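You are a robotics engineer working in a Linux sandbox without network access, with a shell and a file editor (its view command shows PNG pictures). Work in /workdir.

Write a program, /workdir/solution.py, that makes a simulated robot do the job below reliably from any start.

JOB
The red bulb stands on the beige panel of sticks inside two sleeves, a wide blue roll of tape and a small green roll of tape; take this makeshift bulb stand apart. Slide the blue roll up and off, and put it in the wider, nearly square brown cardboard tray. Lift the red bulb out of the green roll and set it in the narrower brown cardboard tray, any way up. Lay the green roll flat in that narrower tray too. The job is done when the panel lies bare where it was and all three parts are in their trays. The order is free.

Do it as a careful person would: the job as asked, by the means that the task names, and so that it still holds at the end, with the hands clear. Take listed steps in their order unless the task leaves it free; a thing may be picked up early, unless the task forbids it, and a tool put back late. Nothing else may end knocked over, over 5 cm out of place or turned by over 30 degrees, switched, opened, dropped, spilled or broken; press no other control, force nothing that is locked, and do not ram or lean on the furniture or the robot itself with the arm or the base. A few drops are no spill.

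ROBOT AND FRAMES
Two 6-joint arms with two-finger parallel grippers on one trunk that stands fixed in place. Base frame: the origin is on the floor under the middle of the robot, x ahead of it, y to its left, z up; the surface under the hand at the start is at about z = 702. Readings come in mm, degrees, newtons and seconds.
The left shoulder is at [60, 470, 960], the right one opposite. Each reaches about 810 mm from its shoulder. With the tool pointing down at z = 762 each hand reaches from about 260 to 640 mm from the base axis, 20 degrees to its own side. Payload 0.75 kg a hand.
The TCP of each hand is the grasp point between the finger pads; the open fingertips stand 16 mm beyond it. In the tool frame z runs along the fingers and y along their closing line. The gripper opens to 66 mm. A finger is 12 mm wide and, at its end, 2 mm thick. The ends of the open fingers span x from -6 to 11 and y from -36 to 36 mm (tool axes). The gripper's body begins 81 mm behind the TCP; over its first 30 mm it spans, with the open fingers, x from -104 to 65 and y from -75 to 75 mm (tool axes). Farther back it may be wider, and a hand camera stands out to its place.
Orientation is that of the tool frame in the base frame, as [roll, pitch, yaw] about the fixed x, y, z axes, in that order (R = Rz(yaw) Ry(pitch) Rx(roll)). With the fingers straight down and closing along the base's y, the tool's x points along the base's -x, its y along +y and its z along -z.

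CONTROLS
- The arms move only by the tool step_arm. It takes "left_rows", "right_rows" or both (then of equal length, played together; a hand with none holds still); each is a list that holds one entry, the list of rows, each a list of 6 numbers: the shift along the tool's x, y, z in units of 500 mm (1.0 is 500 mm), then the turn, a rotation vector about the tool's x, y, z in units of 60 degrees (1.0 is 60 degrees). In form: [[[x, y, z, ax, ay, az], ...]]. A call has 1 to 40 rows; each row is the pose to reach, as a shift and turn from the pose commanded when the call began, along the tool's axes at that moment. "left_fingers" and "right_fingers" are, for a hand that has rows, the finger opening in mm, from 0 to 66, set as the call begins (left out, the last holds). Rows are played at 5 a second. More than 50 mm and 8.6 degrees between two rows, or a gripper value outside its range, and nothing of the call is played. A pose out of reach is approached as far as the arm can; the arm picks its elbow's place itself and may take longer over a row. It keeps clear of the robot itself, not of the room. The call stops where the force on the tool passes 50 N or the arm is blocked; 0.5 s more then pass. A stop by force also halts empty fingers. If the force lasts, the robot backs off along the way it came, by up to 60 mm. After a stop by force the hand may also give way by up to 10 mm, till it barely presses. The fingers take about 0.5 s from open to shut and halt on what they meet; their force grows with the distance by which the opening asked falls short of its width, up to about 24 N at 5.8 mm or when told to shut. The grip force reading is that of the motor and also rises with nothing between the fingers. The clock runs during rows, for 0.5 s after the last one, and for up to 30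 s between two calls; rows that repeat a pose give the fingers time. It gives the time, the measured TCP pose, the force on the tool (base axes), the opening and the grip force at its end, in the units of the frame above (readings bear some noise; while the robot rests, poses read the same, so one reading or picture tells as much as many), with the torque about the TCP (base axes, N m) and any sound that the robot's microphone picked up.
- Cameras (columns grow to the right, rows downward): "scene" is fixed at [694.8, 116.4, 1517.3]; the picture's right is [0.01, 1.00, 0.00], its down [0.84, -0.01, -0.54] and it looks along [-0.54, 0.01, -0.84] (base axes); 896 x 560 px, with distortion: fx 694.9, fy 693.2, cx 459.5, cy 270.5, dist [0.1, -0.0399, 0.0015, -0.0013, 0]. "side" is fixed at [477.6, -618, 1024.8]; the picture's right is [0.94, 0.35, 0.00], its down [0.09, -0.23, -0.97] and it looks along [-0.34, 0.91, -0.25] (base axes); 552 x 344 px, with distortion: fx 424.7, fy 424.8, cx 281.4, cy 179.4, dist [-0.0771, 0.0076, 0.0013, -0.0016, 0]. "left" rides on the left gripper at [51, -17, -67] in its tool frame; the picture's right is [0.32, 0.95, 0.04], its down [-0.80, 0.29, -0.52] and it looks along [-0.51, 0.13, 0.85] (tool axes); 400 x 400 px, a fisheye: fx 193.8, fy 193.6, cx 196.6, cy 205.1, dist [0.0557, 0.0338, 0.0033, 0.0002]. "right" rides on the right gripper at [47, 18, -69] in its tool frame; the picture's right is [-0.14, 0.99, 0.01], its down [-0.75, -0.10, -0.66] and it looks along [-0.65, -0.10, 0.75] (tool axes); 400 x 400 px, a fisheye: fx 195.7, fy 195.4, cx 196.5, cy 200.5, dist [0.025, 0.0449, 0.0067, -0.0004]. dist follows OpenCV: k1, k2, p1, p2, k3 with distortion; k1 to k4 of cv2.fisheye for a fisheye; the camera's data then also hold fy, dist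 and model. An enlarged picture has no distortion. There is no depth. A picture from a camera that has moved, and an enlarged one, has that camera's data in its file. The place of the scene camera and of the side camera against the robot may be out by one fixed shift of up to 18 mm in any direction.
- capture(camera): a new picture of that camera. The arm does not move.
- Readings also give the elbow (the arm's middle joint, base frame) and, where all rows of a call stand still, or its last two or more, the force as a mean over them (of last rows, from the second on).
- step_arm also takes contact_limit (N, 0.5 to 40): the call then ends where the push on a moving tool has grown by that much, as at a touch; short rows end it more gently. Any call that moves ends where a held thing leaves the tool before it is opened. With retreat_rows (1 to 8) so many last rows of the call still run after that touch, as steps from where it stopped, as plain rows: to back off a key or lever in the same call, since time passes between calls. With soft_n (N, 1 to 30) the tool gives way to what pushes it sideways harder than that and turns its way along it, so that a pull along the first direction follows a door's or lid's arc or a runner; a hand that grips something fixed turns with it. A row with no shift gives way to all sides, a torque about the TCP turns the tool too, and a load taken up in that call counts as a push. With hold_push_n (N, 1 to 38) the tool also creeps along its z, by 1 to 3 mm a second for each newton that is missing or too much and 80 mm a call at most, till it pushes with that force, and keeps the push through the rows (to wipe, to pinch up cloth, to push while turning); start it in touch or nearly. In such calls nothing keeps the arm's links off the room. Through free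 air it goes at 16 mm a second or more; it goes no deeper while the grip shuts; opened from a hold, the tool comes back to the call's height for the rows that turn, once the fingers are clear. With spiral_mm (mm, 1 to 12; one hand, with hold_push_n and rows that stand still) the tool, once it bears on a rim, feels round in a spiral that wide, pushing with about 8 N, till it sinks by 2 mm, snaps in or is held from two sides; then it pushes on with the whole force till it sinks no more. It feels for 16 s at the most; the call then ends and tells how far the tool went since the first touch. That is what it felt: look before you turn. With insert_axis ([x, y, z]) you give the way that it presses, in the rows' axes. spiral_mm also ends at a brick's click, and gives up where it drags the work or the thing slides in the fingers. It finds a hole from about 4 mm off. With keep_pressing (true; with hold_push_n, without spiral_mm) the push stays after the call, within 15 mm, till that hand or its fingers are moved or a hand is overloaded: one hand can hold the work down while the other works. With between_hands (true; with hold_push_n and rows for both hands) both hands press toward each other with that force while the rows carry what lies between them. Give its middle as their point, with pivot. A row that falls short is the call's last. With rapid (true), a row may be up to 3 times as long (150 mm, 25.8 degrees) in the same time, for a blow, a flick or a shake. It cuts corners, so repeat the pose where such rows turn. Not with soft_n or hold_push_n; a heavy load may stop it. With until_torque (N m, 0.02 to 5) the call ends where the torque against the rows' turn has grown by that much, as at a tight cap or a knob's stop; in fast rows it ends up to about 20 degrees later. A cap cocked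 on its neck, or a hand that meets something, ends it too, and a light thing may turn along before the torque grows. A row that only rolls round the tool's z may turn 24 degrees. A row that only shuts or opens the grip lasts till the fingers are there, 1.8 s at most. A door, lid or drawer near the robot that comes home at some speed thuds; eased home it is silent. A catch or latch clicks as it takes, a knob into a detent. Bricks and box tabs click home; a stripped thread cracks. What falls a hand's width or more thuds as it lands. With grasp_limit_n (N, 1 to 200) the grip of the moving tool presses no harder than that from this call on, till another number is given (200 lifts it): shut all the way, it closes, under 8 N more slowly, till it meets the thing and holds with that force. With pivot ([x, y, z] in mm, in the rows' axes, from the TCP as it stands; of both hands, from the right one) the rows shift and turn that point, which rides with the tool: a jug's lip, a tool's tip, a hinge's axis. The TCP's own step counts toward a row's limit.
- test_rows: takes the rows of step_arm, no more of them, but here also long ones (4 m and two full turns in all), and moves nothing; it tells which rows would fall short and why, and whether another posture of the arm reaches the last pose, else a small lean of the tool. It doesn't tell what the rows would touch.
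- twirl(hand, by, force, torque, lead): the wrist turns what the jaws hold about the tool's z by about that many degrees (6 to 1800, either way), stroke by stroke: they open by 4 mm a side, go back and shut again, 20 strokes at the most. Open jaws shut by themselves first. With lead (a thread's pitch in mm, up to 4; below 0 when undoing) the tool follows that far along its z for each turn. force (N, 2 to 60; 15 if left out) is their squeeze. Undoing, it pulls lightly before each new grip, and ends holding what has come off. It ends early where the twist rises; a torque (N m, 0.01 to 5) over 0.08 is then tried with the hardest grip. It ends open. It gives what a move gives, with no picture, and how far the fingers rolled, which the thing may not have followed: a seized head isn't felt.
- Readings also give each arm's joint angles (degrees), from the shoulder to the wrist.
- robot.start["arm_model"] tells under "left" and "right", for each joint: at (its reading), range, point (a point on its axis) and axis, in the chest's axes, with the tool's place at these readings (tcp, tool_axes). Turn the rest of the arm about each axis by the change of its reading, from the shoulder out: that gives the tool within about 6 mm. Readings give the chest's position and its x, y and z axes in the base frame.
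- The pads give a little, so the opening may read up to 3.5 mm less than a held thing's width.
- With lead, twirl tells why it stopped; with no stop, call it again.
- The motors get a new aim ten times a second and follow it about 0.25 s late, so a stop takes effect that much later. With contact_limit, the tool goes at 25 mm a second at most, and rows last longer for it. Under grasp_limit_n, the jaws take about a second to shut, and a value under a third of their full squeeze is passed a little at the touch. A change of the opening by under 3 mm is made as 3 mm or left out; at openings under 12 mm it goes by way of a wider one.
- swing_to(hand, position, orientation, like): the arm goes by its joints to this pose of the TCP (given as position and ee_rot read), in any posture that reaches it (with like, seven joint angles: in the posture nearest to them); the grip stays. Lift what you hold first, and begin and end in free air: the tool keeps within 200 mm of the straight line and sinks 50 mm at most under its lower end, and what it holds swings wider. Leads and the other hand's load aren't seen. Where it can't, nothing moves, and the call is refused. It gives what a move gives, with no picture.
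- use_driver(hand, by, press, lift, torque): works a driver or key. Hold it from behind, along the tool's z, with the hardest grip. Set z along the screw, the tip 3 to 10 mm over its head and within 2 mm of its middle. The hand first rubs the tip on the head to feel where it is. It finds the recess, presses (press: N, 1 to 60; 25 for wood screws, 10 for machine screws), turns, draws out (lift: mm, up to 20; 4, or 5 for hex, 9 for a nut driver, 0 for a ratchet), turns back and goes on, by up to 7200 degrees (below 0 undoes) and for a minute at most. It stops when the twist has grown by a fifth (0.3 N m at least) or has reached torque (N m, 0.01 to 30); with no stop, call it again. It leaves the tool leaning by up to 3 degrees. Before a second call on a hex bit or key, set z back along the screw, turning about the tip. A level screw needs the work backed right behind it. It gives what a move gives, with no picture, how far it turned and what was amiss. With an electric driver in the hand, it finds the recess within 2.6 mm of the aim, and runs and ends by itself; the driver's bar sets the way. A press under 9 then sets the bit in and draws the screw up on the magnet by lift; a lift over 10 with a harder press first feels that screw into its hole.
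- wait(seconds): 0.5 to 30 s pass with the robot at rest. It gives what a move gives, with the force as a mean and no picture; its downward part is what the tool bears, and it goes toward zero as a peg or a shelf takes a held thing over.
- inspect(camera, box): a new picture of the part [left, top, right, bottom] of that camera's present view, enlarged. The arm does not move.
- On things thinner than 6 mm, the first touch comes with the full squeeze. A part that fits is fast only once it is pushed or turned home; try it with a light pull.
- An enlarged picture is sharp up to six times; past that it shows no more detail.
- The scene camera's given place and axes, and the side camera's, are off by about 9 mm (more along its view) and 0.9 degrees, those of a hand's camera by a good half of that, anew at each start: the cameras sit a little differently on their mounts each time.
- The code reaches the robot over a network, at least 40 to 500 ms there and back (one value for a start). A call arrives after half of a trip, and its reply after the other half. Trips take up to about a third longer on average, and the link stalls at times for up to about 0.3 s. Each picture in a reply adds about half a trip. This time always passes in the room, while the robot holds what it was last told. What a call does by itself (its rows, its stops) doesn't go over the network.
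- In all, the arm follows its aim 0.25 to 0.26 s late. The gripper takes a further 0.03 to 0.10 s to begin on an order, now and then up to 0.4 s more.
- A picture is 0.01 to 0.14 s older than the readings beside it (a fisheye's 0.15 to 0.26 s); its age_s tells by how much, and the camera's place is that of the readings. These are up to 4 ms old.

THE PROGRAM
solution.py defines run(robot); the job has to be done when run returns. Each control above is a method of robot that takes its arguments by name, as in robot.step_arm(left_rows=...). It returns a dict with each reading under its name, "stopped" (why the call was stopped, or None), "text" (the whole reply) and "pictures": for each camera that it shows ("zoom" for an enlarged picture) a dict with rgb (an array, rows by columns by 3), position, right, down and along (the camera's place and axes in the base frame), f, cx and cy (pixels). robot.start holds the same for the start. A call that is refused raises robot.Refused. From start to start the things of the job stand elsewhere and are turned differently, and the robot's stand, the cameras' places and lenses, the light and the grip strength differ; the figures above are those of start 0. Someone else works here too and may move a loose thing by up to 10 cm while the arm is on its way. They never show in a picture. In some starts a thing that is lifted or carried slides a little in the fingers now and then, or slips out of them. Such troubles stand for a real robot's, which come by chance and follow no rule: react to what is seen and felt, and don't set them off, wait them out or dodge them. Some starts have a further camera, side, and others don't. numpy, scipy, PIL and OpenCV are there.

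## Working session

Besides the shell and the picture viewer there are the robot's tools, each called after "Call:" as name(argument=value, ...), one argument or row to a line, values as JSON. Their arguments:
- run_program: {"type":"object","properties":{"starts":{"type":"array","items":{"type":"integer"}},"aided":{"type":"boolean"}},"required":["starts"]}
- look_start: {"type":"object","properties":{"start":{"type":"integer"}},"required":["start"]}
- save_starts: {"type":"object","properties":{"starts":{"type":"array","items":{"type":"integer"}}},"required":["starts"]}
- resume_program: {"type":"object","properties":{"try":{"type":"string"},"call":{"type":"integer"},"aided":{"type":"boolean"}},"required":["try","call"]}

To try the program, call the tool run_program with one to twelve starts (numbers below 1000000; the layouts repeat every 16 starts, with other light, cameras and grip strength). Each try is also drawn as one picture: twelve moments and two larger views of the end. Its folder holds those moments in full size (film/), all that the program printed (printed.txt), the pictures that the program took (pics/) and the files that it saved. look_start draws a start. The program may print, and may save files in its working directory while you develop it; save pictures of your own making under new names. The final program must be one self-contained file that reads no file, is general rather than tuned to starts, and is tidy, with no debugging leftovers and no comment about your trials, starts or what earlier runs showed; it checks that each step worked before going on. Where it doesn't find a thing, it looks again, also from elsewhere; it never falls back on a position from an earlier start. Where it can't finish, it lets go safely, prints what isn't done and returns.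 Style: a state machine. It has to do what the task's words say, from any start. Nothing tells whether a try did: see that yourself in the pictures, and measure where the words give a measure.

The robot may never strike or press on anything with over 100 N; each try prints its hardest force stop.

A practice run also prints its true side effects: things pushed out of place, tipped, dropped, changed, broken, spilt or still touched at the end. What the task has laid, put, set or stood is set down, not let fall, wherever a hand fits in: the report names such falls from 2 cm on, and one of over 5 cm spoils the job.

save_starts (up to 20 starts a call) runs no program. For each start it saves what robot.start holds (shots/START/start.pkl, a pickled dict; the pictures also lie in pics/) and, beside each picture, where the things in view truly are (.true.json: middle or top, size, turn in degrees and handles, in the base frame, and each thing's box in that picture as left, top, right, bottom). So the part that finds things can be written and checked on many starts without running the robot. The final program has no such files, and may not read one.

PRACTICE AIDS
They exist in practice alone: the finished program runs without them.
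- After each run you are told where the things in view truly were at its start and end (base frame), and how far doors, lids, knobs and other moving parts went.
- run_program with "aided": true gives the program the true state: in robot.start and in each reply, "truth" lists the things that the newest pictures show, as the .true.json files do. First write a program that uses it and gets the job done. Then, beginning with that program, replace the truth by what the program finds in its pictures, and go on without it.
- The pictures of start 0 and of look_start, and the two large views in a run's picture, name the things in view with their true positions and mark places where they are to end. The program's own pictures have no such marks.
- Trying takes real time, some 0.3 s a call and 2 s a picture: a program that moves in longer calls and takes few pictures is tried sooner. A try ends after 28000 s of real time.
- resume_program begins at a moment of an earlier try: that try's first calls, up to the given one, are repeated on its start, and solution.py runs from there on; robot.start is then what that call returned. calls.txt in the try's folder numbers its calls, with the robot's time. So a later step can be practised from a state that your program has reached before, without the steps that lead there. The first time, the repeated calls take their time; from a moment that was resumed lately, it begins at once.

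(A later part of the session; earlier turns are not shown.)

View /workdir/runs/020_start43/film.png

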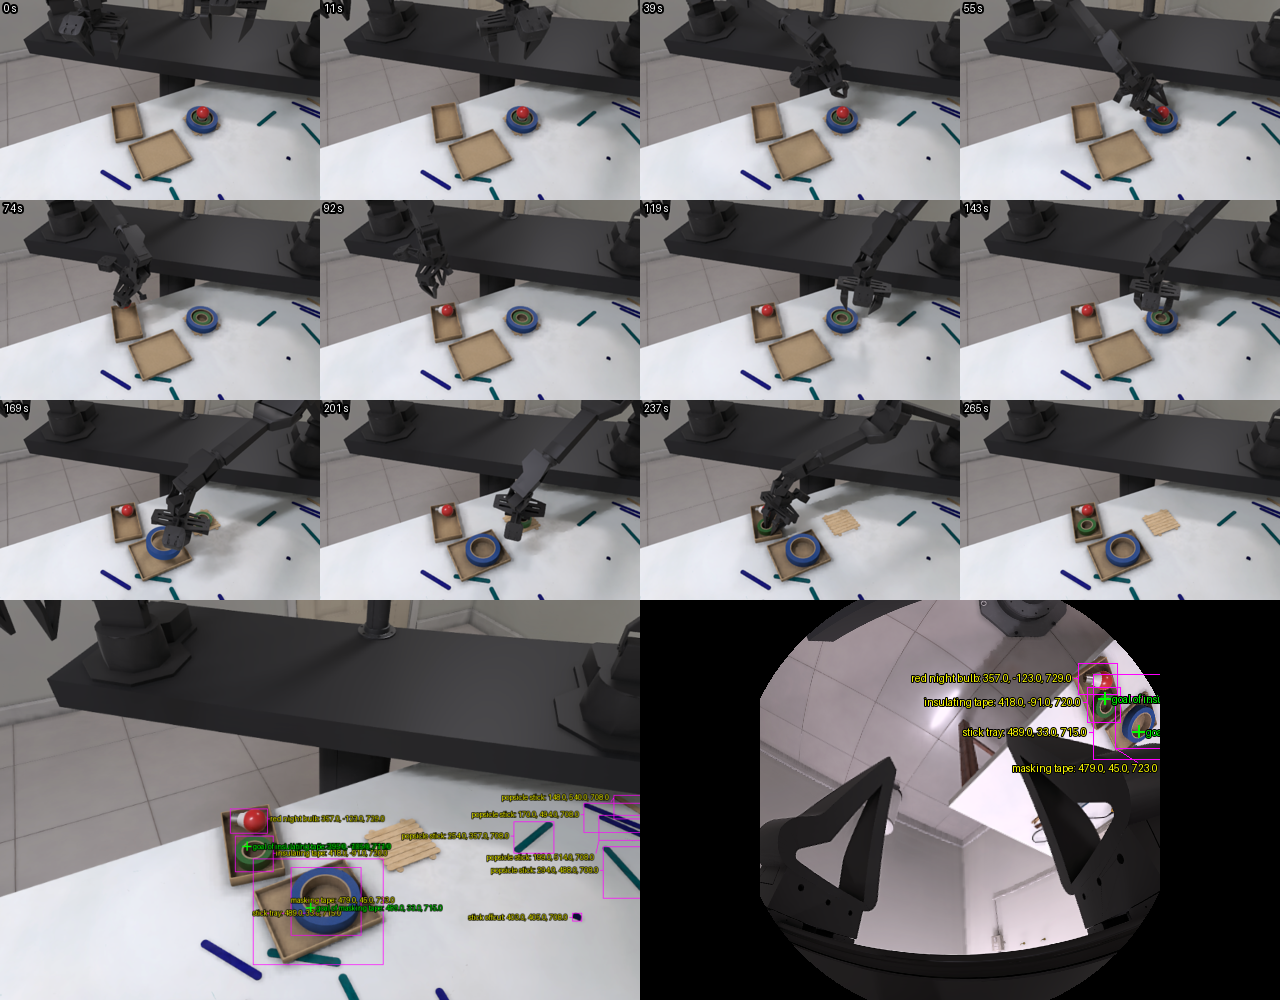

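Call:
run_program(
  starts=[32,33,35,37,38,39,40,41,42,46,47,66],
  aided=true,
)

```text
start 32: the program ran to its end; ended at 235 s after 128 calls; force stops 0; side effects: none; picture: runs/021_start32/film.png
truly, at the start (base frame, mm): masking tape middle [362.0, 169.0, 717.0], turned 69.0 degrees; stick tray middle [422.0, -14.0, 709.0], turned -89.0 degrees; red night bulb middle [362.0, 169.0, 738.0], turned -75.0 degrees; bulb tray top [258.0, 7.0, 706.0], turned -98.0 degrees; insulating tape middle [362.0, 169.0, 714.0], turned 165.0 degrees; bulb tray middle [258.0, 7.0, 712.0], turned -98.0 degrees; stick panel middle [362.0, 169.0, 704.0], turned -89.0 degrees; popsicle stick middle [453.0, 416.0, 703.0], turned -32.0 degrees; popsicle stick middle [520.0, 442.0, 703.0], turned -6.0 degrees; popsicle stick middle [481.0, 502.0, 703.0], turned -60.0 degrees; popsicle stick middle [529.0, -54.0, 703.0], turned 157.0 degrees; stick offcut middle [619.0, 360.0, 703.0], turned -106.0 degrees; popsicle stick middle [540.0, -144.0, 703.0], turned -13.0 degrees; popsicle stick middle [533.0, -191.0, 703.0], turned -2.0 degrees; popsicle stick middle [563.0, -3.0, 703.0], turned -126.0 degrees; square-ended popsicle stick middle [631.0, 116.0, 728.0], turned 16.0 degrees
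truly, at the end (base frame, mm): masking tape middle [422.0, -3.0, 718.0], turned 110.0 degrees; stick tray middle [423.0, -15.0, 709.0], turned -88.0 degrees; red night bulb middle [264.0, 46.0, 723.0], turned 45.0 degrees; bulb tray top [255.0, 9.0, 706.0], turned -98.0 degrees; insulating tape middle [252.0, -21.0, 715.0], turned -159.0 degrees; popsicle stick middle [453.0, 416.0, 703.0], turned -32.0 degrees; wooden peg middle [479.0, -429.0, 707.0], turned -77.0 degrees; beige peg jaw middle [486.0, -425.0, 707.0], turned to -0.0 degrees (shut 0.0, open 19.0); wooden peg middle [521.0, -435.0, 707.0], turned -97.0 degrees; popsicle stick middle [520.0, 442.0, 703.0], turned -6.0 degrees; brown peg jaw middle [529.0, -434.0, 707.0], turned to -0.0 degrees (shut 0.0, open 19.0); hot glue stick middle [517.0, -273.0, 711.0], turned -90.0 degrees; hot glue stick middle [533.0, -274.0, 711.0], turned -88.0 degrees; hot glue stick middle [549.0, -276.0, 711.0], turned -90.0 degrees; refill tray middle [541.0, -274.0, 709.0], turned -89.0 degrees; stick panel middle [362.0, 169.0, 704.0], turned -89.0 degrees
truly, parts that move: beige peg jaw turns from 0 (shut) to 19 (open) degrees: -0 at the start, -0 to -0 on the way, -0 at the end; brown peg jaw turns from 0 (shut) to 19 (open) degrees: -0 at the start, -0 to -0 on the way, -0 at the end; glue gun switch turns from -10 (shut) to 10 (open) degrees: 10 at the start, 10 to 10 on the way, 10 at the end
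Done: the panel lies bare where it was, and all three parts lie in the

start 33: the program ran to its end; ended at 285 s after 161 calls; force stops 0; side effects: none; picture: runs/021_start33/film.png
truly, at the start (base frame, mm): masking tape middle [398.0, 100.0, 744.0], turned 57.0 degrees; stick tray middle [464.0, -84.0, 735.0], turned -86.0 degrees; red night bulb middle [394.0, 106.0, 766.0], turned 166.0 degrees; bulb tray top [292.0, -146.0, 732.0], turned -100.0 degrees; insulating tape middle [394.0, 106.0, 741.0], turned 166.0 degrees; stick panel middle [394.0, 106.0, 730.0], turned -86.0 degrees; bulb tray middle [292.0, -146.0, 739.0], turned -100.0 degrees; popsicle stick middle [523.0, -239.0, 729.0], turned 11.0 degrees; popsicle stick middle [557.0, -99.0, 729.0], turned -103.0 degrees; popsicle stick middle [644.0, -118.0, 729.0], turned -135.0 degrees; popsicle stick middle [626.0, -251.0, 729.0], turned 11.0 degrees; hot glue stick middle [574.0, -352.0, 737.0], turned -87.0 degrees; popsicle stick middle [522.0, 399.0, 729.0], turned -32.0 degrees; hot glue stick middle [591.0, -353.0, 737.0], turned -85.0 degrees; refill tray middle [600.0, -352.0, 736.0], turned -86.0 degrees
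truly, at the end (base frame, mm): masking tape middle [465.0, -84.0, 744.0], turned 46.0 degrees; stick tray middle [465.0, -84.0, 735.0], turned -86.0 degrees; red night bulb middle [282.0, -194.0, 751.0], turned 121.0 degrees; bulb tray top [290.0, -149.0, 732.0], turned -100.0 degrees; insulating tape middle [291.0, -109.0, 741.0], turned -147.0 degrees; popsicle stick middle [474.0, 478.0, 729.0], turned -45.0 degrees; popsicle stick middle [519.0, 425.0, 729.0], turned -21.0 degrees; popsicle stick middle [522.0, 399.0, 729.0], turned -32.0 degrees; wooden peg middle [541.0, -517.0, 734.0], turned -74.0 degrees; popsicle stick middle [538.0, 520.0, 729.0], turned 15.0 degrees; beige peg jaw middle [548.0, -512.0, 734.0], turned to -0.0 degrees (shut 0.0, open 19.0); hot glue stick middle [574.0, -352.0, 737.0], turned -87.0 degrees; hot glue stick middle [591.0, -353.0, 737.0], turned -85.0 degrees; wooden peg middle [585.0, -522.0, 734.0], turned -94.0 degrees; popsicle stick middle [523.0, -239.0, 729.0], turned 11.0 degrees; popsicle stick middle [594.0, 496.0, 729.0], turned 44.0 degrees
truly, parts that move: beige peg jaw turns from 0 (shut) to 19 (open) degrees: -0 at the start, -0 to -0 on the way, -0 at the end; brown peg jaw turns from 0 (shut) to 19 (open) degrees: -0 at the start, -0 to -0 on the way, -0 at the end
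Setback: stopped in row 6 (right hand): the held thing left the tool;  | Done: the panel lies bare where it was, and all three parts lie in the

start 35: the program ran to its end; ended at 334 s after 163 calls; force stops 0; side effects: none; picture: runs/021_start35/film.png
truly, at the start (base frame, mm): masking tape middle [402.0, 83.0, 719.0], turned 34.0 degrees; stick tray middle [437.0, -111.0, 712.0], turned -95.0 degrees; red night bulb middle [396.0, 81.0, 740.0], turned -3.0 degrees; bulb tray top [274.0, -151.0, 708.0], turned -179.0 degrees; insulating tape middle [400.0, 78.0, 716.0], turned 113.0 degrees; bulb tray middle [274.0, -151.0, 714.0], turned -179.0 degrees; popsicle stick middle [478.0, -283.0, 705.0], turned 58.0 degrees; popsicle stick middle [511.0, -91.0, 705.0], turned -121.0 degrees; popsicle stick middle [549.0, -261.0, 705.0], turned 27.0 degrees; popsicle stick middle [578.0, -124.0, 705.0], turned -146.0 degrees; hot glue stick middle [501.0, -379.0, 713.0], turned -96.0 degrees; hot glue stick middle [516.0, -382.0, 713.0], turned -94.0 degrees; stick panel middle [400.0, 78.0, 706.0], turned -95.0 degrees; refill tray middle [524.0, -383.0, 711.0], turned -95.0 degrees; hot glue stick middle [532.0, -386.0, 713.0], turned -96.0 degrees; hot glue stick middle [547.0, -384.0, 713.0], turned -94.0 degrees
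truly, at the end (base frame, mm): masking tape middle [438.0, -96.0, 720.0], turned -9.0 degrees; stick tray middle [440.0, -109.0, 711.0], turned -96.0 degrees; red night bulb middle [313.0, -149.0, 726.0], turned 31.0 degrees; bulb tray top [276.0, -151.0, 708.0], turned -179.0 degrees; insulating tape middle [240.0, -157.0, 716.0], turned -166.0 degrees; wooden peg middle [445.0, -529.0, 709.0], turned -83.0 degrees; beige peg jaw middle [452.0, -526.0, 709.0], turned to -0.0 degrees (shut 0.0, open 19.0); hot glue stick middle [501.0, -379.0, 713.0], turned -96.0 degrees; hot glue stick middle [516.0, -382.0, 713.0], turned -94.0 degrees; wooden peg middle [485.0, -541.0, 709.0], turned -103.0 degrees; brown peg jaw middle [493.0, -541.0, 709.0], turned to -0.0 degrees (shut 0.0, open 19.0); hot glue stick middle [532.0, -386.0, 713.0], turned -96.0 degrees; refill tray middle [524.0, -383.0, 711.0], turned -95.0 degrees; popsicle stick middle [522.0, 438.0, 705.0], turned -33.0 degrees; popsicle stick middle [478.0, -283.0, 705.0], turned 58.0 degrees; hot glue stick middle [547.0, -384.0, 713.0], turned -94.0 degrees
truly, parts that move: beige peg jaw turns from 0 (shut) to 19 (open) degrees: -0 at the start, -0 to -0 on the way, -0 at the end; brown peg jaw turns from 0 (shut) to 19 (open) degrees: -0 at the start, -0 to -0 on the way, -0 at the end
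Setback: the fingers are held up | Done: the panel lies bare where it was, and all three parts lie in the

start 37: the program ran to its end; ended at 230 s after 129 calls; force stops 0; side effects: none; picture: runs/021_start37/film.png
truly, at the start (base frame, mm): masking tape middle [425.0, 162.0, 733.0], turned 52.0 degrees; stick tray middle [486.0, -27.0, 724.0], turned -89.0 degrees; red night bulb middle [425.0, 162.0, 754.0], turned -168.0 degrees; bulb tray top [295.0, -78.0, 721.0], turned -83.0 degrees; insulating tape middle [425.0, 162.0, 729.0], turned -134.0 degrees; stick panel middle [425.0, 162.0, 719.0], turned -89.0 degrees; bulb tray middle [295.0, -78.0, 728.0], turned -83.0 degrees; popsicle stick middle [601.0, 388.0, 718.0], turned -57.0 degrees; popsicle stick middle [608.0, -17.0, 718.0], turned -164.0 degrees; popsicle stick middle [536.0, -184.0, 718.0], turned 65.0 degrees; stick offcut middle [646.0, 402.0, 719.0], turned -72.0 degrees; popsicle stick middle [691.0, 80.0, 718.0], turned 170.0 degrees; square-ended popsicle stick middle [738.0, 174.0, 744.0], turned 12.0 degrees; lamp holder middle [736.0, 158.0, 744.0], turned 178.0 degrees; popsicle stick middle [520.0, 538.0, 718.0], turned -42.0 degrees; popsicle stick middle [613.0, 480.0, 718.0], turned 37.0 degrees
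truly, at the end (base frame, mm): masking tape middle [486.0, -13.0, 733.0], turned 135.0 degrees; stick tray middle [486.0, -27.0, 724.0], turned -89.0 degrees; red night bulb middle [302.0, -112.0, 740.0], turned 104.0 degrees; bulb tray top [295.0, -79.0, 721.0], turned -83.0 degrees; insulating tape middle [296.0, -43.0, 730.0], turned -58.0 degrees; wooden peg middle [542.0, -454.0, 722.0], turned -77.0 degrees; popsicle stick middle [520.0, 538.0, 718.0], turned -42.0 degrees; beige peg jaw middle [550.0, -450.0, 722.0], turned to -0.0 degrees (shut 0.0, open 19.0); wooden peg middle [585.0, -461.0, 722.0], turned -97.0 degrees; brown peg jaw middle [593.0, -460.0, 722.0], turned to -0.0 degrees (shut 0.0, open 19.0); popsicle stick middle [601.0, 388.0, 718.0], turned -57.0 degrees; hot glue stick middle [582.0, -294.0, 726.0], turned -90.0 degrees; popsicle stick middle [613.0, 480.0, 718.0], turned 37.0 degrees; stick panel middle [425.0, 162.0, 719.0], turned -89.0 degrees; hot glue stick middle [598.0, -295.0, 726.0], turned -88.0 degrees; refill tray middle [607.0, -295.0, 725.0], turned -89.0 degrees
truly, parts that move: wire stand turns from 0 (shut) to 50 (open) degrees: 0 at the start, 0 to 0 on the way, 0 at the end; brown peg jaw turns from 0 (shut) to 19 (open) degrees: -0 at the start, -0 to -0 on the way, -0 at the end; beige peg jaw turns from 0 (shut) to 19 (open) degrees: -0 at the start, -0 to -0 on the way, -0 at the end
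Done: the panel lies bare where it was, and all three parts lie in the

start 38: the program ran to its end; ended at 298 s after 133 calls; force stops 0; side effects: none; picture: runs/021_start38/film.png
truly, at the start (base frame, mm): masking tape middle [423.0, 130.0, 742.0], turned -94.0 degrees; stick tray middle [492.0, -59.0, 734.0], turned -87.0 degrees; red night bulb middle [423.0, 130.0, 764.0], turned 124.0 degrees; bulb tray top [315.0, -74.0, 731.0], turned 72.0 degrees; insulating tape middle [423.0, 130.0, 740.0], turned 158.0 degrees; stick panel middle [423.0, 130.0, 729.0], turned -87.0 degrees; bulb tray middle [315.0, -74.0, 737.0], turned 72.0 degrees; popsicle stick middle [588.0, 357.0, 728.0], turned 2.0 degrees; popsicle stick middle [562.0, 390.0, 728.0], turned -21.0 degrees; stick offcut middle [637.0, 326.0, 728.0], turned -1.0 degrees; lamp holder middle [718.0, 97.0, 753.0], turned 134.0 degrees; popsicle stick middle [600.0, -104.0, 728.0], turned 163.0 degrees; square-ended popsicle stick middle [730.0, 107.0, 754.0], turned -33.0 degrees; popsicle stick middle [670.0, -22.0, 728.0], turned 155.0 degrees; popsicle stick middle [503.0, 455.0, 728.0], turned 45.0 degrees; popsicle stick middle [543.0, -196.0, 728.0], turned 1.0 degrees
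truly, at the end (base frame, mm): masking tape middle [493.0, -46.0, 744.0], turned -12.0 degrees; stick tray middle [493.0, -61.0, 734.0], turned -87.0 degrees; red night bulb middle [302.0, -114.0, 749.0], turned 43.0 degrees; bulb tray top [318.0, -77.0, 731.0], turned 72.0 degrees; insulating tape middle [327.0, -49.0, 740.0], turned -179.0 degrees; popsicle stick middle [503.0, 455.0, 728.0], turned 45.0 degrees; popsicle stick middle [562.0, 390.0, 728.0], turned -21.0 degrees; popsicle stick middle [550.0, 534.0, 728.0], turned 24.0 degrees; wooden peg middle [564.0, -490.0, 732.0], turned -75.0 degrees; beige peg jaw middle [572.0, -485.0, 732.0], turned to -0.0 degrees (shut 0.0, open 19.0); popsicle stick middle [511.0, 611.0, 728.0], turned 2.0 degrees; popsicle stick middle [588.0, 357.0, 728.0], turned 2.0 degrees; hot glue stick middle [599.0, -326.0, 736.0], turned -88.0 degrees; wooden peg middle [608.0, -496.0, 732.0], turned -95.0 degrees; brown peg jaw middle [617.0, -494.0, 732.0], turned to -0.0 degrees (shut 0.0, open 19.0); hot glue stick middle [616.0, -327.0, 736.0], turned -86.0 degrees
truly, parts that move: beige peg jaw turns from 0 (shut) to 19 (open) degrees: -0 at the start, -0 to -0 on the way, -0 at the end; brown peg jaw turns from 0 (shut) to 19 (open) degrees: -0 at the start, -0 to -0 on the way, -0 at the end; glue gun trigger turns from 0 (shut) to 20 (open) degrees: -0 at the start, -0 to -0 on the way, -0 at the end
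Done: the panel lies bare where it was, and all three parts lie in the

start 39: the program ran to its end; ended at 257 s after 125 calls; force stops 0; side effects: none; picture: runs/021_start39/film.png
truly, at the start (base frame, mm): masking tape middle [472.0, 148.0, 810.0], turned -174.0 degrees; stick tray middle [539.0, -70.0, 800.0], turned -90.0 degrees; red night bulb middle [477.0, 139.0, 834.0], turned -163.0 degrees; bulb tray top [355.0, -113.0, 797.0], turned 101.0 degrees; insulating tape middle [477.0, 139.0, 806.0], turned 16.0 degrees; bulb tray middle [355.0, -113.0, 804.0], turned 101.0 degrees; stick panel middle [477.0, 139.0, 795.0], turned -90.0 degrees
truly, at the end (base frame, mm): masking tape middle [541.0, -55.0, 810.0], turned 128.0 degrees; stick tray middle [539.0, -70.0, 800.0], turned -90.0 degrees; red night bulb middle [374.0, -149.0, 817.0], turned 19.0 degrees; bulb tray top [355.0, -113.0, 797.0], turned 101.0 degrees; insulating tape middle [353.0, -71.0, 806.0], turned 89.0 degrees; wooden peg middle [589.0, -541.0, 798.0], turned -78.0 degrees; beige peg jaw middle [597.0, -537.0, 798.0], turned to -0.0 degrees (shut 0.0, open 19.0); hot glue stick middle [637.0, -366.0, 803.0], turned -91.0 degrees; popsicle stick middle [621.0, 534.0, 794.0], turned 22.0 degrees; bulb tray middle [355.0, -113.0, 804.0], turned 101.0 degrees; hot glue stick middle [655.0, -368.0, 803.0], turned -89.0 degrees; wooden peg middle [636.0, -551.0, 798.0], turned -98.0 degrees; popsicle stick middle [655.0, 400.0, 794.0], turned 31.0 degrees; stick panel middle [477.0, 139.0, 795.0], turned -90.0 degrees; brown peg jaw middle [644.0, -549.0, 798.0], turned to -0.0 degrees (shut 0.0, open 19.0); popsicle stick middle [660.0, 499.0, 794.0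], turned -4.0 degrees
truly, parts that move: beige peg jaw turns from 0 (shut) to 19 (open) degrees: -0 at the start, -0 to -0 on the way, -0 at the end; brown peg jaw turns from 0 (shut) to 19 (open) degrees: -0 at the start, -0 to -0 on the way, -0 at the end
Done: the panel lies bare where it was, and all three parts lie in the

start 40: the program ran to its end; ended at 318 s after 144 calls; force stops 0; side effects: none; picture: runs/021_start40/film.png
truly, at the start (base frame, mm): masking tape middle [468.0, 57.0, 758.0], turned -179.0 degrees; stick tray middle [515.0, -140.0, 751.0], turned -93.0 degrees; red night bulb middle [464.0, 57.0, 780.0], turned 33.0 degrees; bulb tray top [318.0, -66.0, 746.0], turned 93.0 degrees; insulating tape middle [468.0, 57.0, 755.0], turned 127.0 degrees; stick panel middle [468.0, 57.0, 744.0], turned -93.0 degrees; bulb tray middle [318.0, -66.0, 753.0], turned 93.0 degrees; popsicle stick middle [606.0, -268.0, 744.0], turned 46.0 degrees; popsicle stick middle [592.0, -313.0, 744.0], turned 15.0 degrees; popsicle stick middle [572.0, -99.0, 744.0], turned -121.0 degrees; hot glue stick middle [593.0, -420.0, 752.0], turned -94.0 degrees; popsicle stick middle [667.0, -189.0, 744.0], turned 168.0 degrees; hot glue stick middle [609.0, -423.0, 752.0], turned -92.0 degrees; refill tray middle [618.0, -424.0, 750.0], turned -93.0 degrees; hot glue stick middle [625.0, -426.0, 752.0], turned -94.0 degrees; hot glue stick middle [642.0, -423.0, 752.0], turned -92.0 degrees
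truly, at the end (base frame, mm): masking tape middle [515.0, -146.0, 760.0], turned -162.0 degrees; stick tray middle [516.0, -139.0, 751.0], turned -93.0 degrees; red night bulb middle [319.0, -106.0, 765.0], turned 79.0 degrees; bulb tray top [318.0, -66.0, 746.0], turned 93.0 degrees; insulating tape middle [320.0, -32.0, 755.0], turned 126.0 degrees; wooden peg middle [539.0, -581.0, 748.0], turned -81.0 degrees; hot glue stick middle [593.0, -420.0, 752.0], turned -94.0 degrees; beige peg jaw middle [547.0, -577.0, 748.0], turned to -0.0 degrees (shut 0.0, open 19.0); popsicle stick middle [582.0, 403.0, 744.0], turned 12.0 degrees; hot glue stick middle [609.0, -423.0, 752.0], turned -92.0 degrees; refill tray middle [618.0, -424.0, 750.0], turned -93.0 degrees; popsicle stick middle [592.0, -313.0, 744.0], turned 15.0 degrees; hot glue stick middle [625.0, -426.0, 752.0], turned -94.0 degrees; wooden peg middle [582.0, -592.0, 748.0], turned -101.0 degrees; brown peg jaw middle [591.0, -591.0, 748.0], turned to -0.0 degrees (shut 0.0, open 19.0); hot glue stick middle [642.0, -423.0, 752.0], turned -92.0 degrees
truly, parts that move: beige peg jaw turns from 0 (shut) to 19 (open) degrees: -0 at the start, -0 to -0 on the way, -0 at the end; brown peg jaw turns from 0 (shut) to 19 (open) degrees: -0 at the start, -0 to -0 on the way, -0 at the end
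Done: the panel lies bare where it was, and all three parts lie in the

start 41: the program ran to its end; ended at 272 s after 160 calls; force stops 0; side effects: none; picture: runs/021_start41/film.png
truly, at the start (base frame, mm): masking tape middle [429.0, 222.0, 798.0], turned 142.0 degrees; stick tray middle [513.0, 24.0, 790.0], turned -84.0 degrees; red night bulb middle [426.0, 225.0, 822.0], turned -8.0 degrees; bulb tray top [296.0, 135.0, 785.0], turned -83.0 degrees; insulating tape middle [429.0, 222.0, 795.0], turned -19.0 degrees; bulb tray middle [296.0, 135.0, 792.0], turned -83.0 degrees; stick panel middle [429.0, 222.0, 783.0], turned -84.0 degrees; popsicle stick middle [589.0, 470.0, 782.0], turned -55.0 degrees; popsicle stick middle [539.0, 563.0, 782.0], turned 9.0 degrees; stick offcut middle [632.0, 426.0, 782.0], turned -31.0 degrees; popsicle stick middle [551.0, -124.0, 782.0], turned 11.0 degrees; popsicle stick middle [510.0, 620.0, 782.0], turned 14.0 degrees; popsicle stick middle [604.0, 16.0, 782.0], turned -138.0 degrees; popsicle stick middle [526.0, 660.0, 782.0], turned 33.0 degrees; popsicle stick middle [499.0, 687.0, 782.0], turned 49.0 degrees; popsicle stick middle [663.0, 14.0, 782.0], turned -127.0 degrees
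truly, at the end (base frame, mm): masking tape middle [513.0, 38.0, 799.0], turned 123.0 degrees; stick tray middle [514.0, 23.0, 789.0], turned -84.0 degrees; red night bulb middle [287.0, 179.0, 805.0], turned -7.0 degrees; bulb tray top [296.0, 135.0, 785.0], turned -83.0 degrees; insulating tape middle [306.0, 96.0, 795.0], turned -15.0 degrees; stick panel middle [429.0, 221.0, 783.0], turned -84.0 degrees; popsicle stick middle [539.0, 563.0, 782.0], turned 9.0 degrees; popsicle stick middle [510.0, 620.0, 782.0], turned 14.0 degrees; popsicle stick middle [589.0, 470.0, 782.0], turned -55.0 degrees; wooden peg middle [615.0, -432.0, 786.0], turned -72.0 degrees; beige peg jaw middle [622.0, -427.0, 786.0], turned to -0.0 degrees (shut 0.0, open 19.0); popsicle stick middle [526.0, 660.0, 782.0], turned 33.0 degrees; bulb tray middle [296.0, 135.0, 792.0], turned -83.0 degrees; stick offcut middle [632.0, 426.0, 782.0], turned -31.0 degrees; popsicle stick middle [499.0, 687.0, 782.0], turned 49.0 degrees; wooden peg middle [661.0, -435.0, 786.0], turned -92.0 degrees
truly, parts that move: beige peg jaw turns from 0 (shut) to 19 (open) degrees: -0 at the start, -0 to -0 on the way, -0 at the end; brown peg jaw turns from 0 (shut) to 19 (open) degrees: -0 at the start, -0 to -0 on the way, -0 at the end
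Setback: stopped in row 6 (left hand): the held thing left the tool; t | Done: the panel lies bare where it was, and all three parts lie in the

start 42: the program ran to its end; ended at 243 s after 131 calls; force stops 0; side effects: none; picture: runs/021_start42/film.png
truly, at the start (base frame, mm): masking tape middle [437.0, 174.0, 797.0], turned 131.0 degrees; stick tray middle [506.0, -30.0, 788.0], turned -88.0 degrees; red night bulb middle [440.0, 173.0, 821.0], turned -81.0 degrees; bulb tray top [332.0, -97.0, 785.0], turned 57.0 degrees; insulating tape middle [437.0, 174.0, 794.0], turned -13.0 degrees; bulb tray middle [332.0, -97.0, 792.0], turned 57.0 degrees; stick panel middle [437.0, 174.0, 782.0], turned -88.0 degrees; popsicle stick middle [571.0, -186.0, 781.0], turned 38.0 degrees
truly, at the end (base frame, mm): masking tape middle [507.0, -23.0, 798.0], turned -97.0 degrees; stick tray middle [506.0, -31.0, 788.0], turned -88.0 degrees; red night bulb middle [312.0, -135.0, 804.0], turned -156.0 degrees; bulb tray top [334.0, -99.0, 785.0], turned 58.0 degrees; insulating tape middle [346.0, -69.0, 795.0], turned -10.0 degrees; wooden peg middle [575.0, -494.0, 785.0], turned -76.0 degrees; beige peg jaw middle [583.0, -490.0, 785.0], turned to -0.0 degrees (shut 0.0, open 19.0); popsicle stick middle [574.0, 512.0, 781.0], turned -45.0 degrees; stick offcut middle [589.0, 411.0, 781.0], turned -94.0 degrees; stick panel middle [437.0, 177.0, 783.0], turned -88.0 degrees; popsicle stick middle [524.0, 646.0, 781.0], turned -1.0 degrees; wooden peg middle [622.0, -501.0, 785.0], turned -96.0 degrees; hot glue stick middle [615.0, -319.0, 790.0], turned -89.0 degrees; brown peg jaw middle [630.0, -500.0, 785.0], turned to -0.0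 degrees (shut 0.0, open 19.0); popsicle stick middle [638.0, 452.0, 781.0], turned -4.0 degrees; hot glue stick middle [633.0, -321.0, 790.0], turned -87.0 degrees
truly, parts that move: beige peg jaw turns from 0 (shut) to 19 (open) degrees: -0 at the start, -0 to -0 on the way, -0 at the end; brown peg jaw turns from 0 (shut) to 19 (open) degrees: -0 at the start, -0 to -0 on the way, -0 at the end; wire stand turns from 0 (shut) to 50 (open) degrees: 0 at the start, 0 to 0 on the way, 0 at the end
Done: the panel lies bare where it was, and all three parts lie in the

start 46: the program ran to its end; ended at 243 s after 134 calls; force stops 0; side effects: none; picture: runs/021_start46/film.png
truly, at the start (base frame, mm): masking tape middle [383.0, 185.0, 726.0], turned 76.0 degrees; stick tray middle [443.0, -3.0, 718.0], turned -89.0 degrees; red night bulb middle [381.0, 181.0, 747.0], turned 93.0 degrees; bulb tray top [309.0, -64.0, 714.0], turned -94.0 degrees; insulating tape middle [383.0, 185.0, 723.0], turned -34.0 degrees; bulb tray middle [309.0, -64.0, 721.0], turned -94.0 degrees; stick panel middle [383.0, 185.0, 712.0], turned -89.0 degrees; popsicle stick middle [502.0, -57.0, 711.0], turned -92.0 degrees; popsicle stick middle [554.0, -98.0, 711.0], turned 65.0 degrees; hot glue stick middle [539.0, -267.0, 719.0], turned -90.0 degrees; hot glue stick middle [555.0, -269.0, 719.0], turned -88.0 degrees; popsicle stick middle [596.0, -181.0, 711.0], turned -12.0 degrees; refill tray middle [564.0, -269.0, 718.0], turned -89.0 degrees; hot glue stick middle [571.0, -270.0, 719.0], turned -90.0 degrees; hot glue stick middle [587.0, -266.0, 719.0], turned -88.0 degrees; popsicle stick middle [610.0, 48.0, 711.0], turned 172.0 degrees
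truly, at the end (base frame, mm): masking tape middle [443.0, 10.0, 727.0], turned 113.0 degrees; stick tray middle [443.0, -3.0, 718.0], turned -89.0 degrees; red night bulb middle [306.0, -106.0, 732.0], turned 56.0 degrees; bulb tray top [311.0, -67.0, 714.0], turned -94.0 degrees; insulating tape middle [314.0, -39.0, 723.0], turned 12.0 degrees; wooden peg middle [500.0, -426.0, 715.0], turned -77.0 degrees; beige peg jaw middle [507.0, -423.0, 715.0], turned to -0.0 degrees (shut 0.0, open 19.0); popsicle stick middle [509.0, 484.0, 711.0], turned 18.0 degrees; wooden peg middle [543.0, -434.0, 715.0], turned -97.0 degrees; popsicle stick middle [540.0, 388.0, 711.0], turned -31.0 degrees; brown peg jaw middle [551.0, -432.0, 715.0], turned to -0.0 degrees (shut 0.0, open 19.0); popsicle stick middle [486.0, 589.0, 711.0], turned 46.0 degrees; popsicle stick middle [554.0, 527.0, 711.0], turned -10.0 degrees; stick panel middle [383.0, 185.0, 712.0], turned -89.0 degrees; hot glue stick middle [539.0, -267.0, 719.0], turned -90.0 degrees; hot glue stick middle [555.0, -269.0, 719.0], turned -88.0 degrees
truly, parts that move: beige peg jaw turns from 0 (shut) to 19 (open) degrees: -0 at the start, -0 to -0 on the way, -0 at the end; brown peg jaw turns from 0 (shut) to 19 (open) degrees: -0 at the start, -0 to -0 on the way, -0 at the end; glue gun switch turns from -10 (shut) to 10 (open) degrees: 10 at the start, 10 to 10 on the way, 10 at the end; wire stand turns from 0 (shut) to 50 (open) degrees: 0 at the start, 0 to 0 on the way, 0 at the end
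Done: the panel lies bare where it was, and all three parts lie in the

start 47: the program ran to its end; ended at 204 s after 115 calls; force stops 0; side effects: none; picture: runs/021_start47/film.png
truly, at the start (base frame, mm): masking tape middle [404.0, 187.0, 757.0], turned 160.0 degrees; stick tray middle [475.0, 4.0, 749.0], turned -86.0 degrees; red night bulb middle [404.0, 194.0, 779.0], turned -103.0 degrees; bulb tray top [305.0, -55.0, 745.0], turned 68.0 degrees; insulating tape middle [404.0, 194.0, 754.0], turned 65.0 degrees; bulb tray middle [305.0, -55.0, 752.0], turned 68.0 degrees; popsicle stick middle [568.0, -121.0, 742.0], turned 67.0 degrees; popsicle stick middle [576.0, -3.0, 742.0], turned 180.0 degrees; stick panel middle [404.0, 194.0, 743.0], turned -86.0 degrees; popsicle stick middle [614.0, -168.0, 742.0], turned -9.0 degrees; popsicle stick middle [637.0, -50.0, 742.0], turned -179.0 degrees; hot glue stick middle [588.0, -265.0, 750.0], turned -87.0 degrees; hot glue stick middle [605.0, -266.0, 750.0], turned -85.0 degrees; refill tray middle [613.0, -265.0, 749.0], turned -86.0 degrees; hot glue stick middle [621.0, -267.0, 750.0], turned -87.0 degrees; popsicle stick middle [486.0, 429.0, 742.0], turned 10.0 degrees
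truly, at the end (base frame, mm): masking tape middle [476.0, 17.0, 758.0], turned 49.0 degrees; stick tray middle [476.0, 3.0, 749.0], turned -86.0 degrees; red night bulb middle [323.0, -22.0, 764.0], turned -95.0 degrees; bulb tray top [306.0, -57.0, 745.0], turned 68.0 degrees; insulating tape middle [287.0, -89.0, 754.0], turned 77.0 degrees; popsicle stick middle [486.0, 429.0, 742.0], turned 10.0 degrees; popsicle stick middle [530.0, 468.0, 742.0], turned -29.0 degrees; popsicle stick middle [506.0, 530.0, 742.0], turned 38.0 degrees; wooden peg middle [555.0, -432.0, 746.0], turned -74.0 degrees; popsicle stick middle [504.0, 587.0, 742.0], turned -7.0 degrees; beige peg jaw middle [562.0, -427.0, 746.0], turned to -0.0 degrees (shut 0.0, open 19.0); stick panel middle [403.0, 194.0, 743.0], turned -86.0 degrees; wooden peg middle [600.0, -437.0, 746.0], turned -94.0 degrees; stick offcut middle [607.0, 375.0, 742.0], turned 7.0 degrees; brown peg jaw middle [608.0, -435.0, 746.0], turned to -0.0 degrees (shut 0.0, open 19.0); hot glue stick middle [588.0, -265.0, 750.0], turned -87.0 degrees
truly, parts that move: beige peg jaw turns from 0 (shut) to 19 (open) degrees: -0 at the start, -0 to -0 on the way, -0 at the end; brown peg jaw turns from 0 (shut) to 19 (open) degrees: -0 at the start, -0 to -0 on the way, -0 at the end
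Done: the panel lies bare where it was, and all three parts lie in the

start 66: the program ran to its end; ended at 267 s after 141 calls; force stops 0; side effects: none; picture: runs/021_start66/film.png
truly, at the start (base frame, mm): masking tape middle [524.0, 165.0, 819.0], turned 122.0 degrees; stick tray middle [579.0, -47.0, 811.0], turned -92.0 degrees; red night bulb middle [524.0, 165.0, 843.0], turned 137.0 degrees; bulb tray top [401.0, -38.0, 806.0], turned 117.0 degrees; insulating tape middle [524.0, 165.0, 815.0], turned 55.0 degrees; bulb tray middle [401.0, -38.0, 814.0], turned 117.0 degrees; stick panel middle [524.0, 165.0, 804.0], turned -92.0 degrees; popsicle stick middle [660.0, 3.0, 803.0], turned -152.0 degrees; popsicle stick middle [675.0, -182.0, 803.0], turned 24.0 degrees; popsicle stick middle [663.0, -235.0, 803.0], turned 31.0 degrees
truly, at the end (base frame, mm): masking tape middle [579.0, -33.0, 821.0], turned 65.0 degrees; stick tray middle [581.0, -49.0, 811.0], turned -92.0 degrees; red night bulb middle [422.0, -78.0, 826.0], turned 81.0 degrees; bulb tray top [404.0, -39.0, 806.0], turned 117.0 degrees; insulating tape middle [380.0, -5.0, 816.0], turned 73.0 degrees; wooden peg middle [617.0, -521.0, 807.0], turned -80.0 degrees; beige peg jaw middle [625.0, -517.0, 807.0], turned to -0.0 degrees (shut 0.0, open 19.0); stick panel middle [524.0, 165.0, 804.0], turned -92.0 degrees; popsicle stick middle [662.0, 407.0, 803.0], turned -32.0 degrees; hot glue stick middle [670.0, -347.0, 812.0], turned -93.0 degrees; wooden peg middle [664.0, -532.0, 807.0], turned -100.0 degrees; popsicle stick middle [670.0, 478.0, 803.0], turned 23.0 degrees; brown peg jaw middle [673.0, -531.0, 807.0], turned to -0.0 degrees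 (shut 0.0, open 19.0); hot glue stick middle [688.0, -349.0, 812.0], turned -91.0 degrees; refill tray middle [697.0, -350.0, 810.0], turned -92.0 degrees; hot glue stick middle [706.0, -352.0, 812.0], turned -93.0 degrees
truly, parts that move: beige peg jaw turns from 0 (shut) to 19 (open) degrees: -0 at the start, -0 to -0 on the way, -0 at the end; brown peg jaw turns from 0 (shut) to 19 (open) degrees: -0 at the start, -0 to -0 on the way, -0 at the end
Done: the panel lies bare where it was, and all three parts lie in the
```

```bash
cd /workdir && python3 dev/ev.py 021; for s in 33 41 35; do echo == $s; grep -n -B14 -A14 "Setback" runs/021_start$s/log.txt | cut -c1-200; done
```

```text
021_start32 128 blue(-12,0) z3 t1 green(30,1) z4 t0 bulb(-37,3) z-11 t76 panel [0. 0. 0.] 
021_start33 161 blue(0,0) z4 t0 green(-39,-5) z4 t0 bulb(45,0) z-14 t76 panel [2. 1. 0.] 
021_start35 163 blue(-12,-3) z4 t1 green(36,5) z4 t0 bulb(-37,-1) z-7 t76 panel [-2. -2.  0.] 115:set_down:wide[3 3 0]
021_start37 129 blue(-13,0) z3 t0 green(-35,5) z3 t0 bulb(33,2) z-12 t76 panel [0. 0. 0.] 
021_start38 133 blue(-14,0) z4 t1 green(29,0) z4 t0 bulb(-40,3) z-13 t76 panel [ 2. -1.  0.] 42:set_down:narrow[ 3 -3  0] 74:grasp:panel[ 3 -2  0]
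021_start39 125 blue(-15,2) z4 t0 green(41,-6) z4 t0 bulb(-38,-11) z-14 t76 panel [0. 0. 0.] 
021_start40 144 blue(7,0) z3 t1 green(33,-3) z3 t0 bulb(-39,1) z-15 t76 panel [0. 0. 0.] 
021_start41 160 blue(-15,0) z4 t1 green(39,5) z4 t0 bulb(-44,-3) z-12 t76 panel [ 0. -1.  0.] 
021_start42 131 blue(-7,1) z5 t0 green(31,5) z5 t0 bulb(-42,0) z-12 t77 panel [0. 3. 1.] 
021_start46 134 blue(-12,0) z4 t1 green(-28,1) z4 t0 bulb(39,-2) z-11 t76 panel [0. 0. 0.] 
021_start47 115 blue(-13,0) z4 t1 green(-36,5) z4 t0 bulb(38,-2) z-15 t76 panel [-1.  0.  0.] 
021_start66 141 blue(-15,-2) z4 t1 green(41,5) z4 t0 bulb(-42,1) z-8 t76 panel [0. 0. 0.] 
== 33
76-    go 57 h 52.0 err [-1.7 -0.9 -1.7] F [-13.8, -23.9, 3.7] gap 28.1
77-    go 58 h 52.0 err [-1.4 -0.2 -1.5] F [-14.5, -23.4, 3.0] gap 28.1
78-    go 59 h 52.0 err [-1.5  0.3 -1.5] F [-15.7, -23.6, 4.2] gap 28.1
79-    go 60 h 52.0 err [-1.   0.4 -1.5] F [10.0, 19.6, -3.2] gap 28.1
80-  see 61 right bl 0.8 e[-0.4 -2.2 -1.4] t0/0 gr 0.5 e[ 3.  -7.8  7.7] t1/0
81-    go 62 h 42.6 err [ 0.3  0.  -0.8] F [2.7, 4.8, 4.1] gap 28.1
82-    go 63 h 34.1 err [-0.5 -0.2 -0.4] F [-10.2, -14.7, 4.3] gap 28.1
83-    go 64 h 26.8 err [0.7 0.7 0.1] F [-6.2, -9.8, 4.6] gap 28.1
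84-    fingers [0 6] 17.5 4.1
85-    fingers [  0 200] 16.7 27.5
86-# lift call 66 cpu 10
87-    go 67 h 38.2 err [-1.1 -2.3 -4.7] F [17.2, 26.9, -11.4] gap 16.7
88-   STOP 68
89-   !! 68 {'stopped in row 6 (right hand)': 'the held thing left the tool; the commanded pose is now the measured one'}
90:Setback: stopped in row 6 (right hand): the held thing left the tool; the commanded pose is now the measured one
91-# recover call 68 cpu 10
92-    fingers [11.] 11.0 0.1
93-    go 71 h 75.6 err [-1.4 -0.6 -5.7] F [-1.9, -1.4, -7.8] gap 11.0
94-    go 72 h 77.6 err [-0.9  0.2 -0.4] F [-1.0, -0.9, -9.0] gap 11.0
95-# search call 72 cpu 10
96-  see 73 scene bl 0.9 e[ 0.5 -3.  -1.7] t0/0 re 1.0 e[ 0.4 -4.2  1.1] t78/77 gr 0.8 e[ 9.7 -8.4  9.9] t7/0 wi 1.0 e[ 0.2 -3.7 -0.9] t0/0 na 1.0 e[ 0.5 -3.  -1. ] t1/0
97-    fingers [66.] 65.7 0.0
98-    travel 75 [439.3 -89.2 887.3] [3.4 0. ] err [0.1 0.4 0.7] q [  45.   42.   59.    0.   79. -140.]
99-  see 76 right bl 0.6 e[ 1.1 -3.2 -0.9] t0/0 re 0.5 e[ 0.8 -3.6  1.2] t78/77 gr 0.6 e[ 2.4 -2.1 -0.1] t7/0 wi 1.0 e[ 1.2 -3.9  0.2] t0/0 na 0.7 e[ 1.1 -2.5 -0.1] t1/0
100-    travel 77 [400.8  70.7 888.1] [16.5 25. ] err [1.  0.1 0.8] q [  63.   56.   36.  -18.   71. -131.]
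101-  see 78 right bl 1.0 e[ 1.1 -3.2 -0.9] t0/0 gr 1.0 e[ 1.7 -4.4 10.6] t6/0 wi 0.4 e[ 1.  -3.9  0.1] t0/0
102-# choose call 78 cpu 11
103-  route blue roll (1.25, 'right', array([24., 20., -1.]), False)
104-# approach call 78 cpu 12
== 41
86-    go 65 h 68.5 err [-0.7  0.4 -1.1] F [2.5, -2.2, 5.8] gap 65.8
87-  see 66 left bl 0.9 e[-1.2 -1.5  0.8] t0/0 gr 0.8 e[-1.7 -1.2 -0.1] t0/0
88-    fingers [29.1] 28.7 0.1
89-    go 68 h 52.5 err [-0.3  0.3 -1. ] F [3.2, -1.3, 6.1] gap 28.7
90-  see 69 left bl 0.8 e[-1.1 -1.5  0.8] t0/0 gr 1.0 e[-1.6 -1.2 -0.1] t0/0
91-    go 70 h 43.6 err [ 0.   0.2 -1.8] F [3.6, -1.0, 5.7] gap 28.7
92-    go 71 h 34.8 err [-0.2  0.4 -1.2] F [3.3, -1.4, 5.6] gap 28.7
93-    go 72 h 27.1 err [-0.2  0.2 -1.2] F [2.9, -1.8, 6.4] gap 28.7
94-    fingers [0 6] 17.5 6.2
95-    fingers [  0 200] 16.4 33.4
96-# lift call 74 cpu 10
97-    go 75 h 36.8 err [-0.7 -0.1  0.2] F [-0.4, -0.3, -11.5] gap 16.1
98-   STOP 76
99-   !! 76 {'stopped in row 6 (left hand)': 'the held thing left the tool; the commanded pose is now the measured one'}
100:Setback: stopped in row 6 (left hand): the held thing left the tool; the commanded pose is now the measured one
101-# recover call 76 cpu 10
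102-    fingers [11.] 10.8 0.1
103-    go 79 h 77.5 err [-0.9  0.4 -1.2] F [-0.1, 1.9, -9.4] gap 10.8
104-    go 80 h 79.5 err [-0.2 -0.3  0.1] F [-0.5, 0.9, -8.7] gap 10.8
105-# search call 80 cpu 10
106-  see 81 scene bl 1.0 e[-3.9 -0.8 -2. ] t1/0 re 0.7 e[-2.2 -2.4  2. ] t78/77 gr 1.0 e[-2.  -1.4 -0.2] t0/0 wi 1.0 e[-1.1 -1.3 -0.4] t1/1 na 1.0 e[-1.4 -2.   1.1] t0/0
107-    fingers [66.] 66.1 0.0
108-    travel 83 [472.   79.1 941.8] [163.9   0. ] err [-0.   0.3 -3.3] q [-46.  51.  32.   5.  96. -28.]
109-  see 84 left bl 0.7 e[-2.1 -0.8  0.5] t0/0 gr 1.0 e[-2.  -1.1  0. ] t0/0 wi 0.9 e[-1.8 -1.4 -0.4] t1/1
110-    travel 85 [443.6 220.3 942. ] [173.2   0. ] err [ 0.1 -0.7  0.2] q [-35.  22.  83.   5.  74. -27.]
111-  see 86 left bl 1.0 e[-1.9 -0.9  0.7] t0/0 gr 1.0 e[-1.8 -1.   0.2] t0/0 wi 0.6 e[-1.6 -1.3 -0.2] t1/1 na 0.3 e[-1.9 -1.7  1.3] t0/0
112-# choose call 86 cpu 10
113-  route blue roll (-0.03, 'left', array([-108.,    5.,   -1.]), False)
114-# approach call 86 cpu 11
== 35
68-# choose call 53 cpu 9
69-  route blue roll (2.02, 'right', array([42., 20., -1.]), False)
70-# approach call 53 cpu 10
71-    travel 55 [428.4  43.5 787.8] [42. 20.] err [-0.1  0.3 -0.6] q [  56.   56.   54.   -4.   49. -161.]
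72-    fingers [66.] 66.0 0.1
73-  see 57 right bl 0.9 e[-0.4 -4.5 -0.1] t0/0 re 1.0 e[-2.7 -2.3  1.2] t78/76 gr 0.9 e[-0.8 -4.8  0.1] t0/0 wi 0.4 e[-2.2 -5.  -1.2] t1/1 na 0.8 e[-3.3 -3.   0.2] t1/0
74-# make_room call 57 cpu 10
75-    go 58 h 56.4 err [-0.2  0.8  1.4] F [-3.7, -8.0, 5.1] gap 66.0
76-  see 59 right bl 0.8 e[-0.1 -4.6  0.2] t0/0 gr 0.6 e[-0.6 -4.9  0.4] t0/0
77-    fingers [66.] 66.0 0.1
78-    go 61 h 42.6 err [-0.5 -0.9 -1.6] F [-7.6, -14.9, 5.7] gap 66.0
79-    go 62 h 32.8 err [-0.4 -1.6 -1.8] F [-10.2, -23.7, 6.7] gap 66.0
80-    go 63 h 24.4 err [1.7 2.4 6.4] F [-7.6, -19.0, 10.4] gap 66.0
81-    go 64 h 24.4 err [1.5 3.  6.1] F [4.9, 9.3, 7.5] gap 66.0
82:Setback: the fingers are held up
83-# recover call 64 cpu 11
84-    fingers [66.] 66.0 0.0
85-    go 67 h 42.4 err [-1.  -2.3 -5.4] F [13.1, 26.3, -11.1] gap 66.0
86-    go 68 h 75.0 err [-1.6 -1.9 -4.5] F [8.5, 17.8, -8.7] gap 66.0
87-# search call 68 cpu 11
88-  see 69 scene re 0.8 e[-3.4 -3.2  1.8] t78/76 gr 0.8 e[-2.1 -6.9  1.8] t0/0 wi 0.3 e[-2.2 -4.9 -0.3] t1/1 na 0.8 e[-3.  -3.3  1.3] t0/0
89-    fingers [66.] 66.0 0.1
90-    travel 71 [ 409.9 -117.4  865.4] [3.4 0. ] err [ 0.4 -0.4  2.2] q [  45.   34.   78.    2.   66. -137.]
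91-  see 72 right bl 0.8 e[-0.7 -5.   0.8] t0/0 re 0.7 e[-1.5 -2.8  2.9] t84/76 gr 1.0 e[-1.2 -6.4  2. ] t0/0 wi 1.0 e[-2.7 -5.2  0.1] t1/1 na 1.0 e[-3.4 -3.7  1.4] t0/0
92-    travel 73 [398.9  77.3 865.5] [16.5 22.5] err [-1.1 -0.2 -0.7] q [  63.   59.   34.  -15.   70. -129.]
93-  see 74 right bl 1.0 e[-0.6 -5.2  1.1] t0/0 gr 1.0 e[-0.8 -5.3  1.9] t0/0
94-# choose call 74 cpu 11
95-  route blue roll (2.5, 'right', array([72., 20.,  1.]), False)
96-# approach call 74 cpu 13
```

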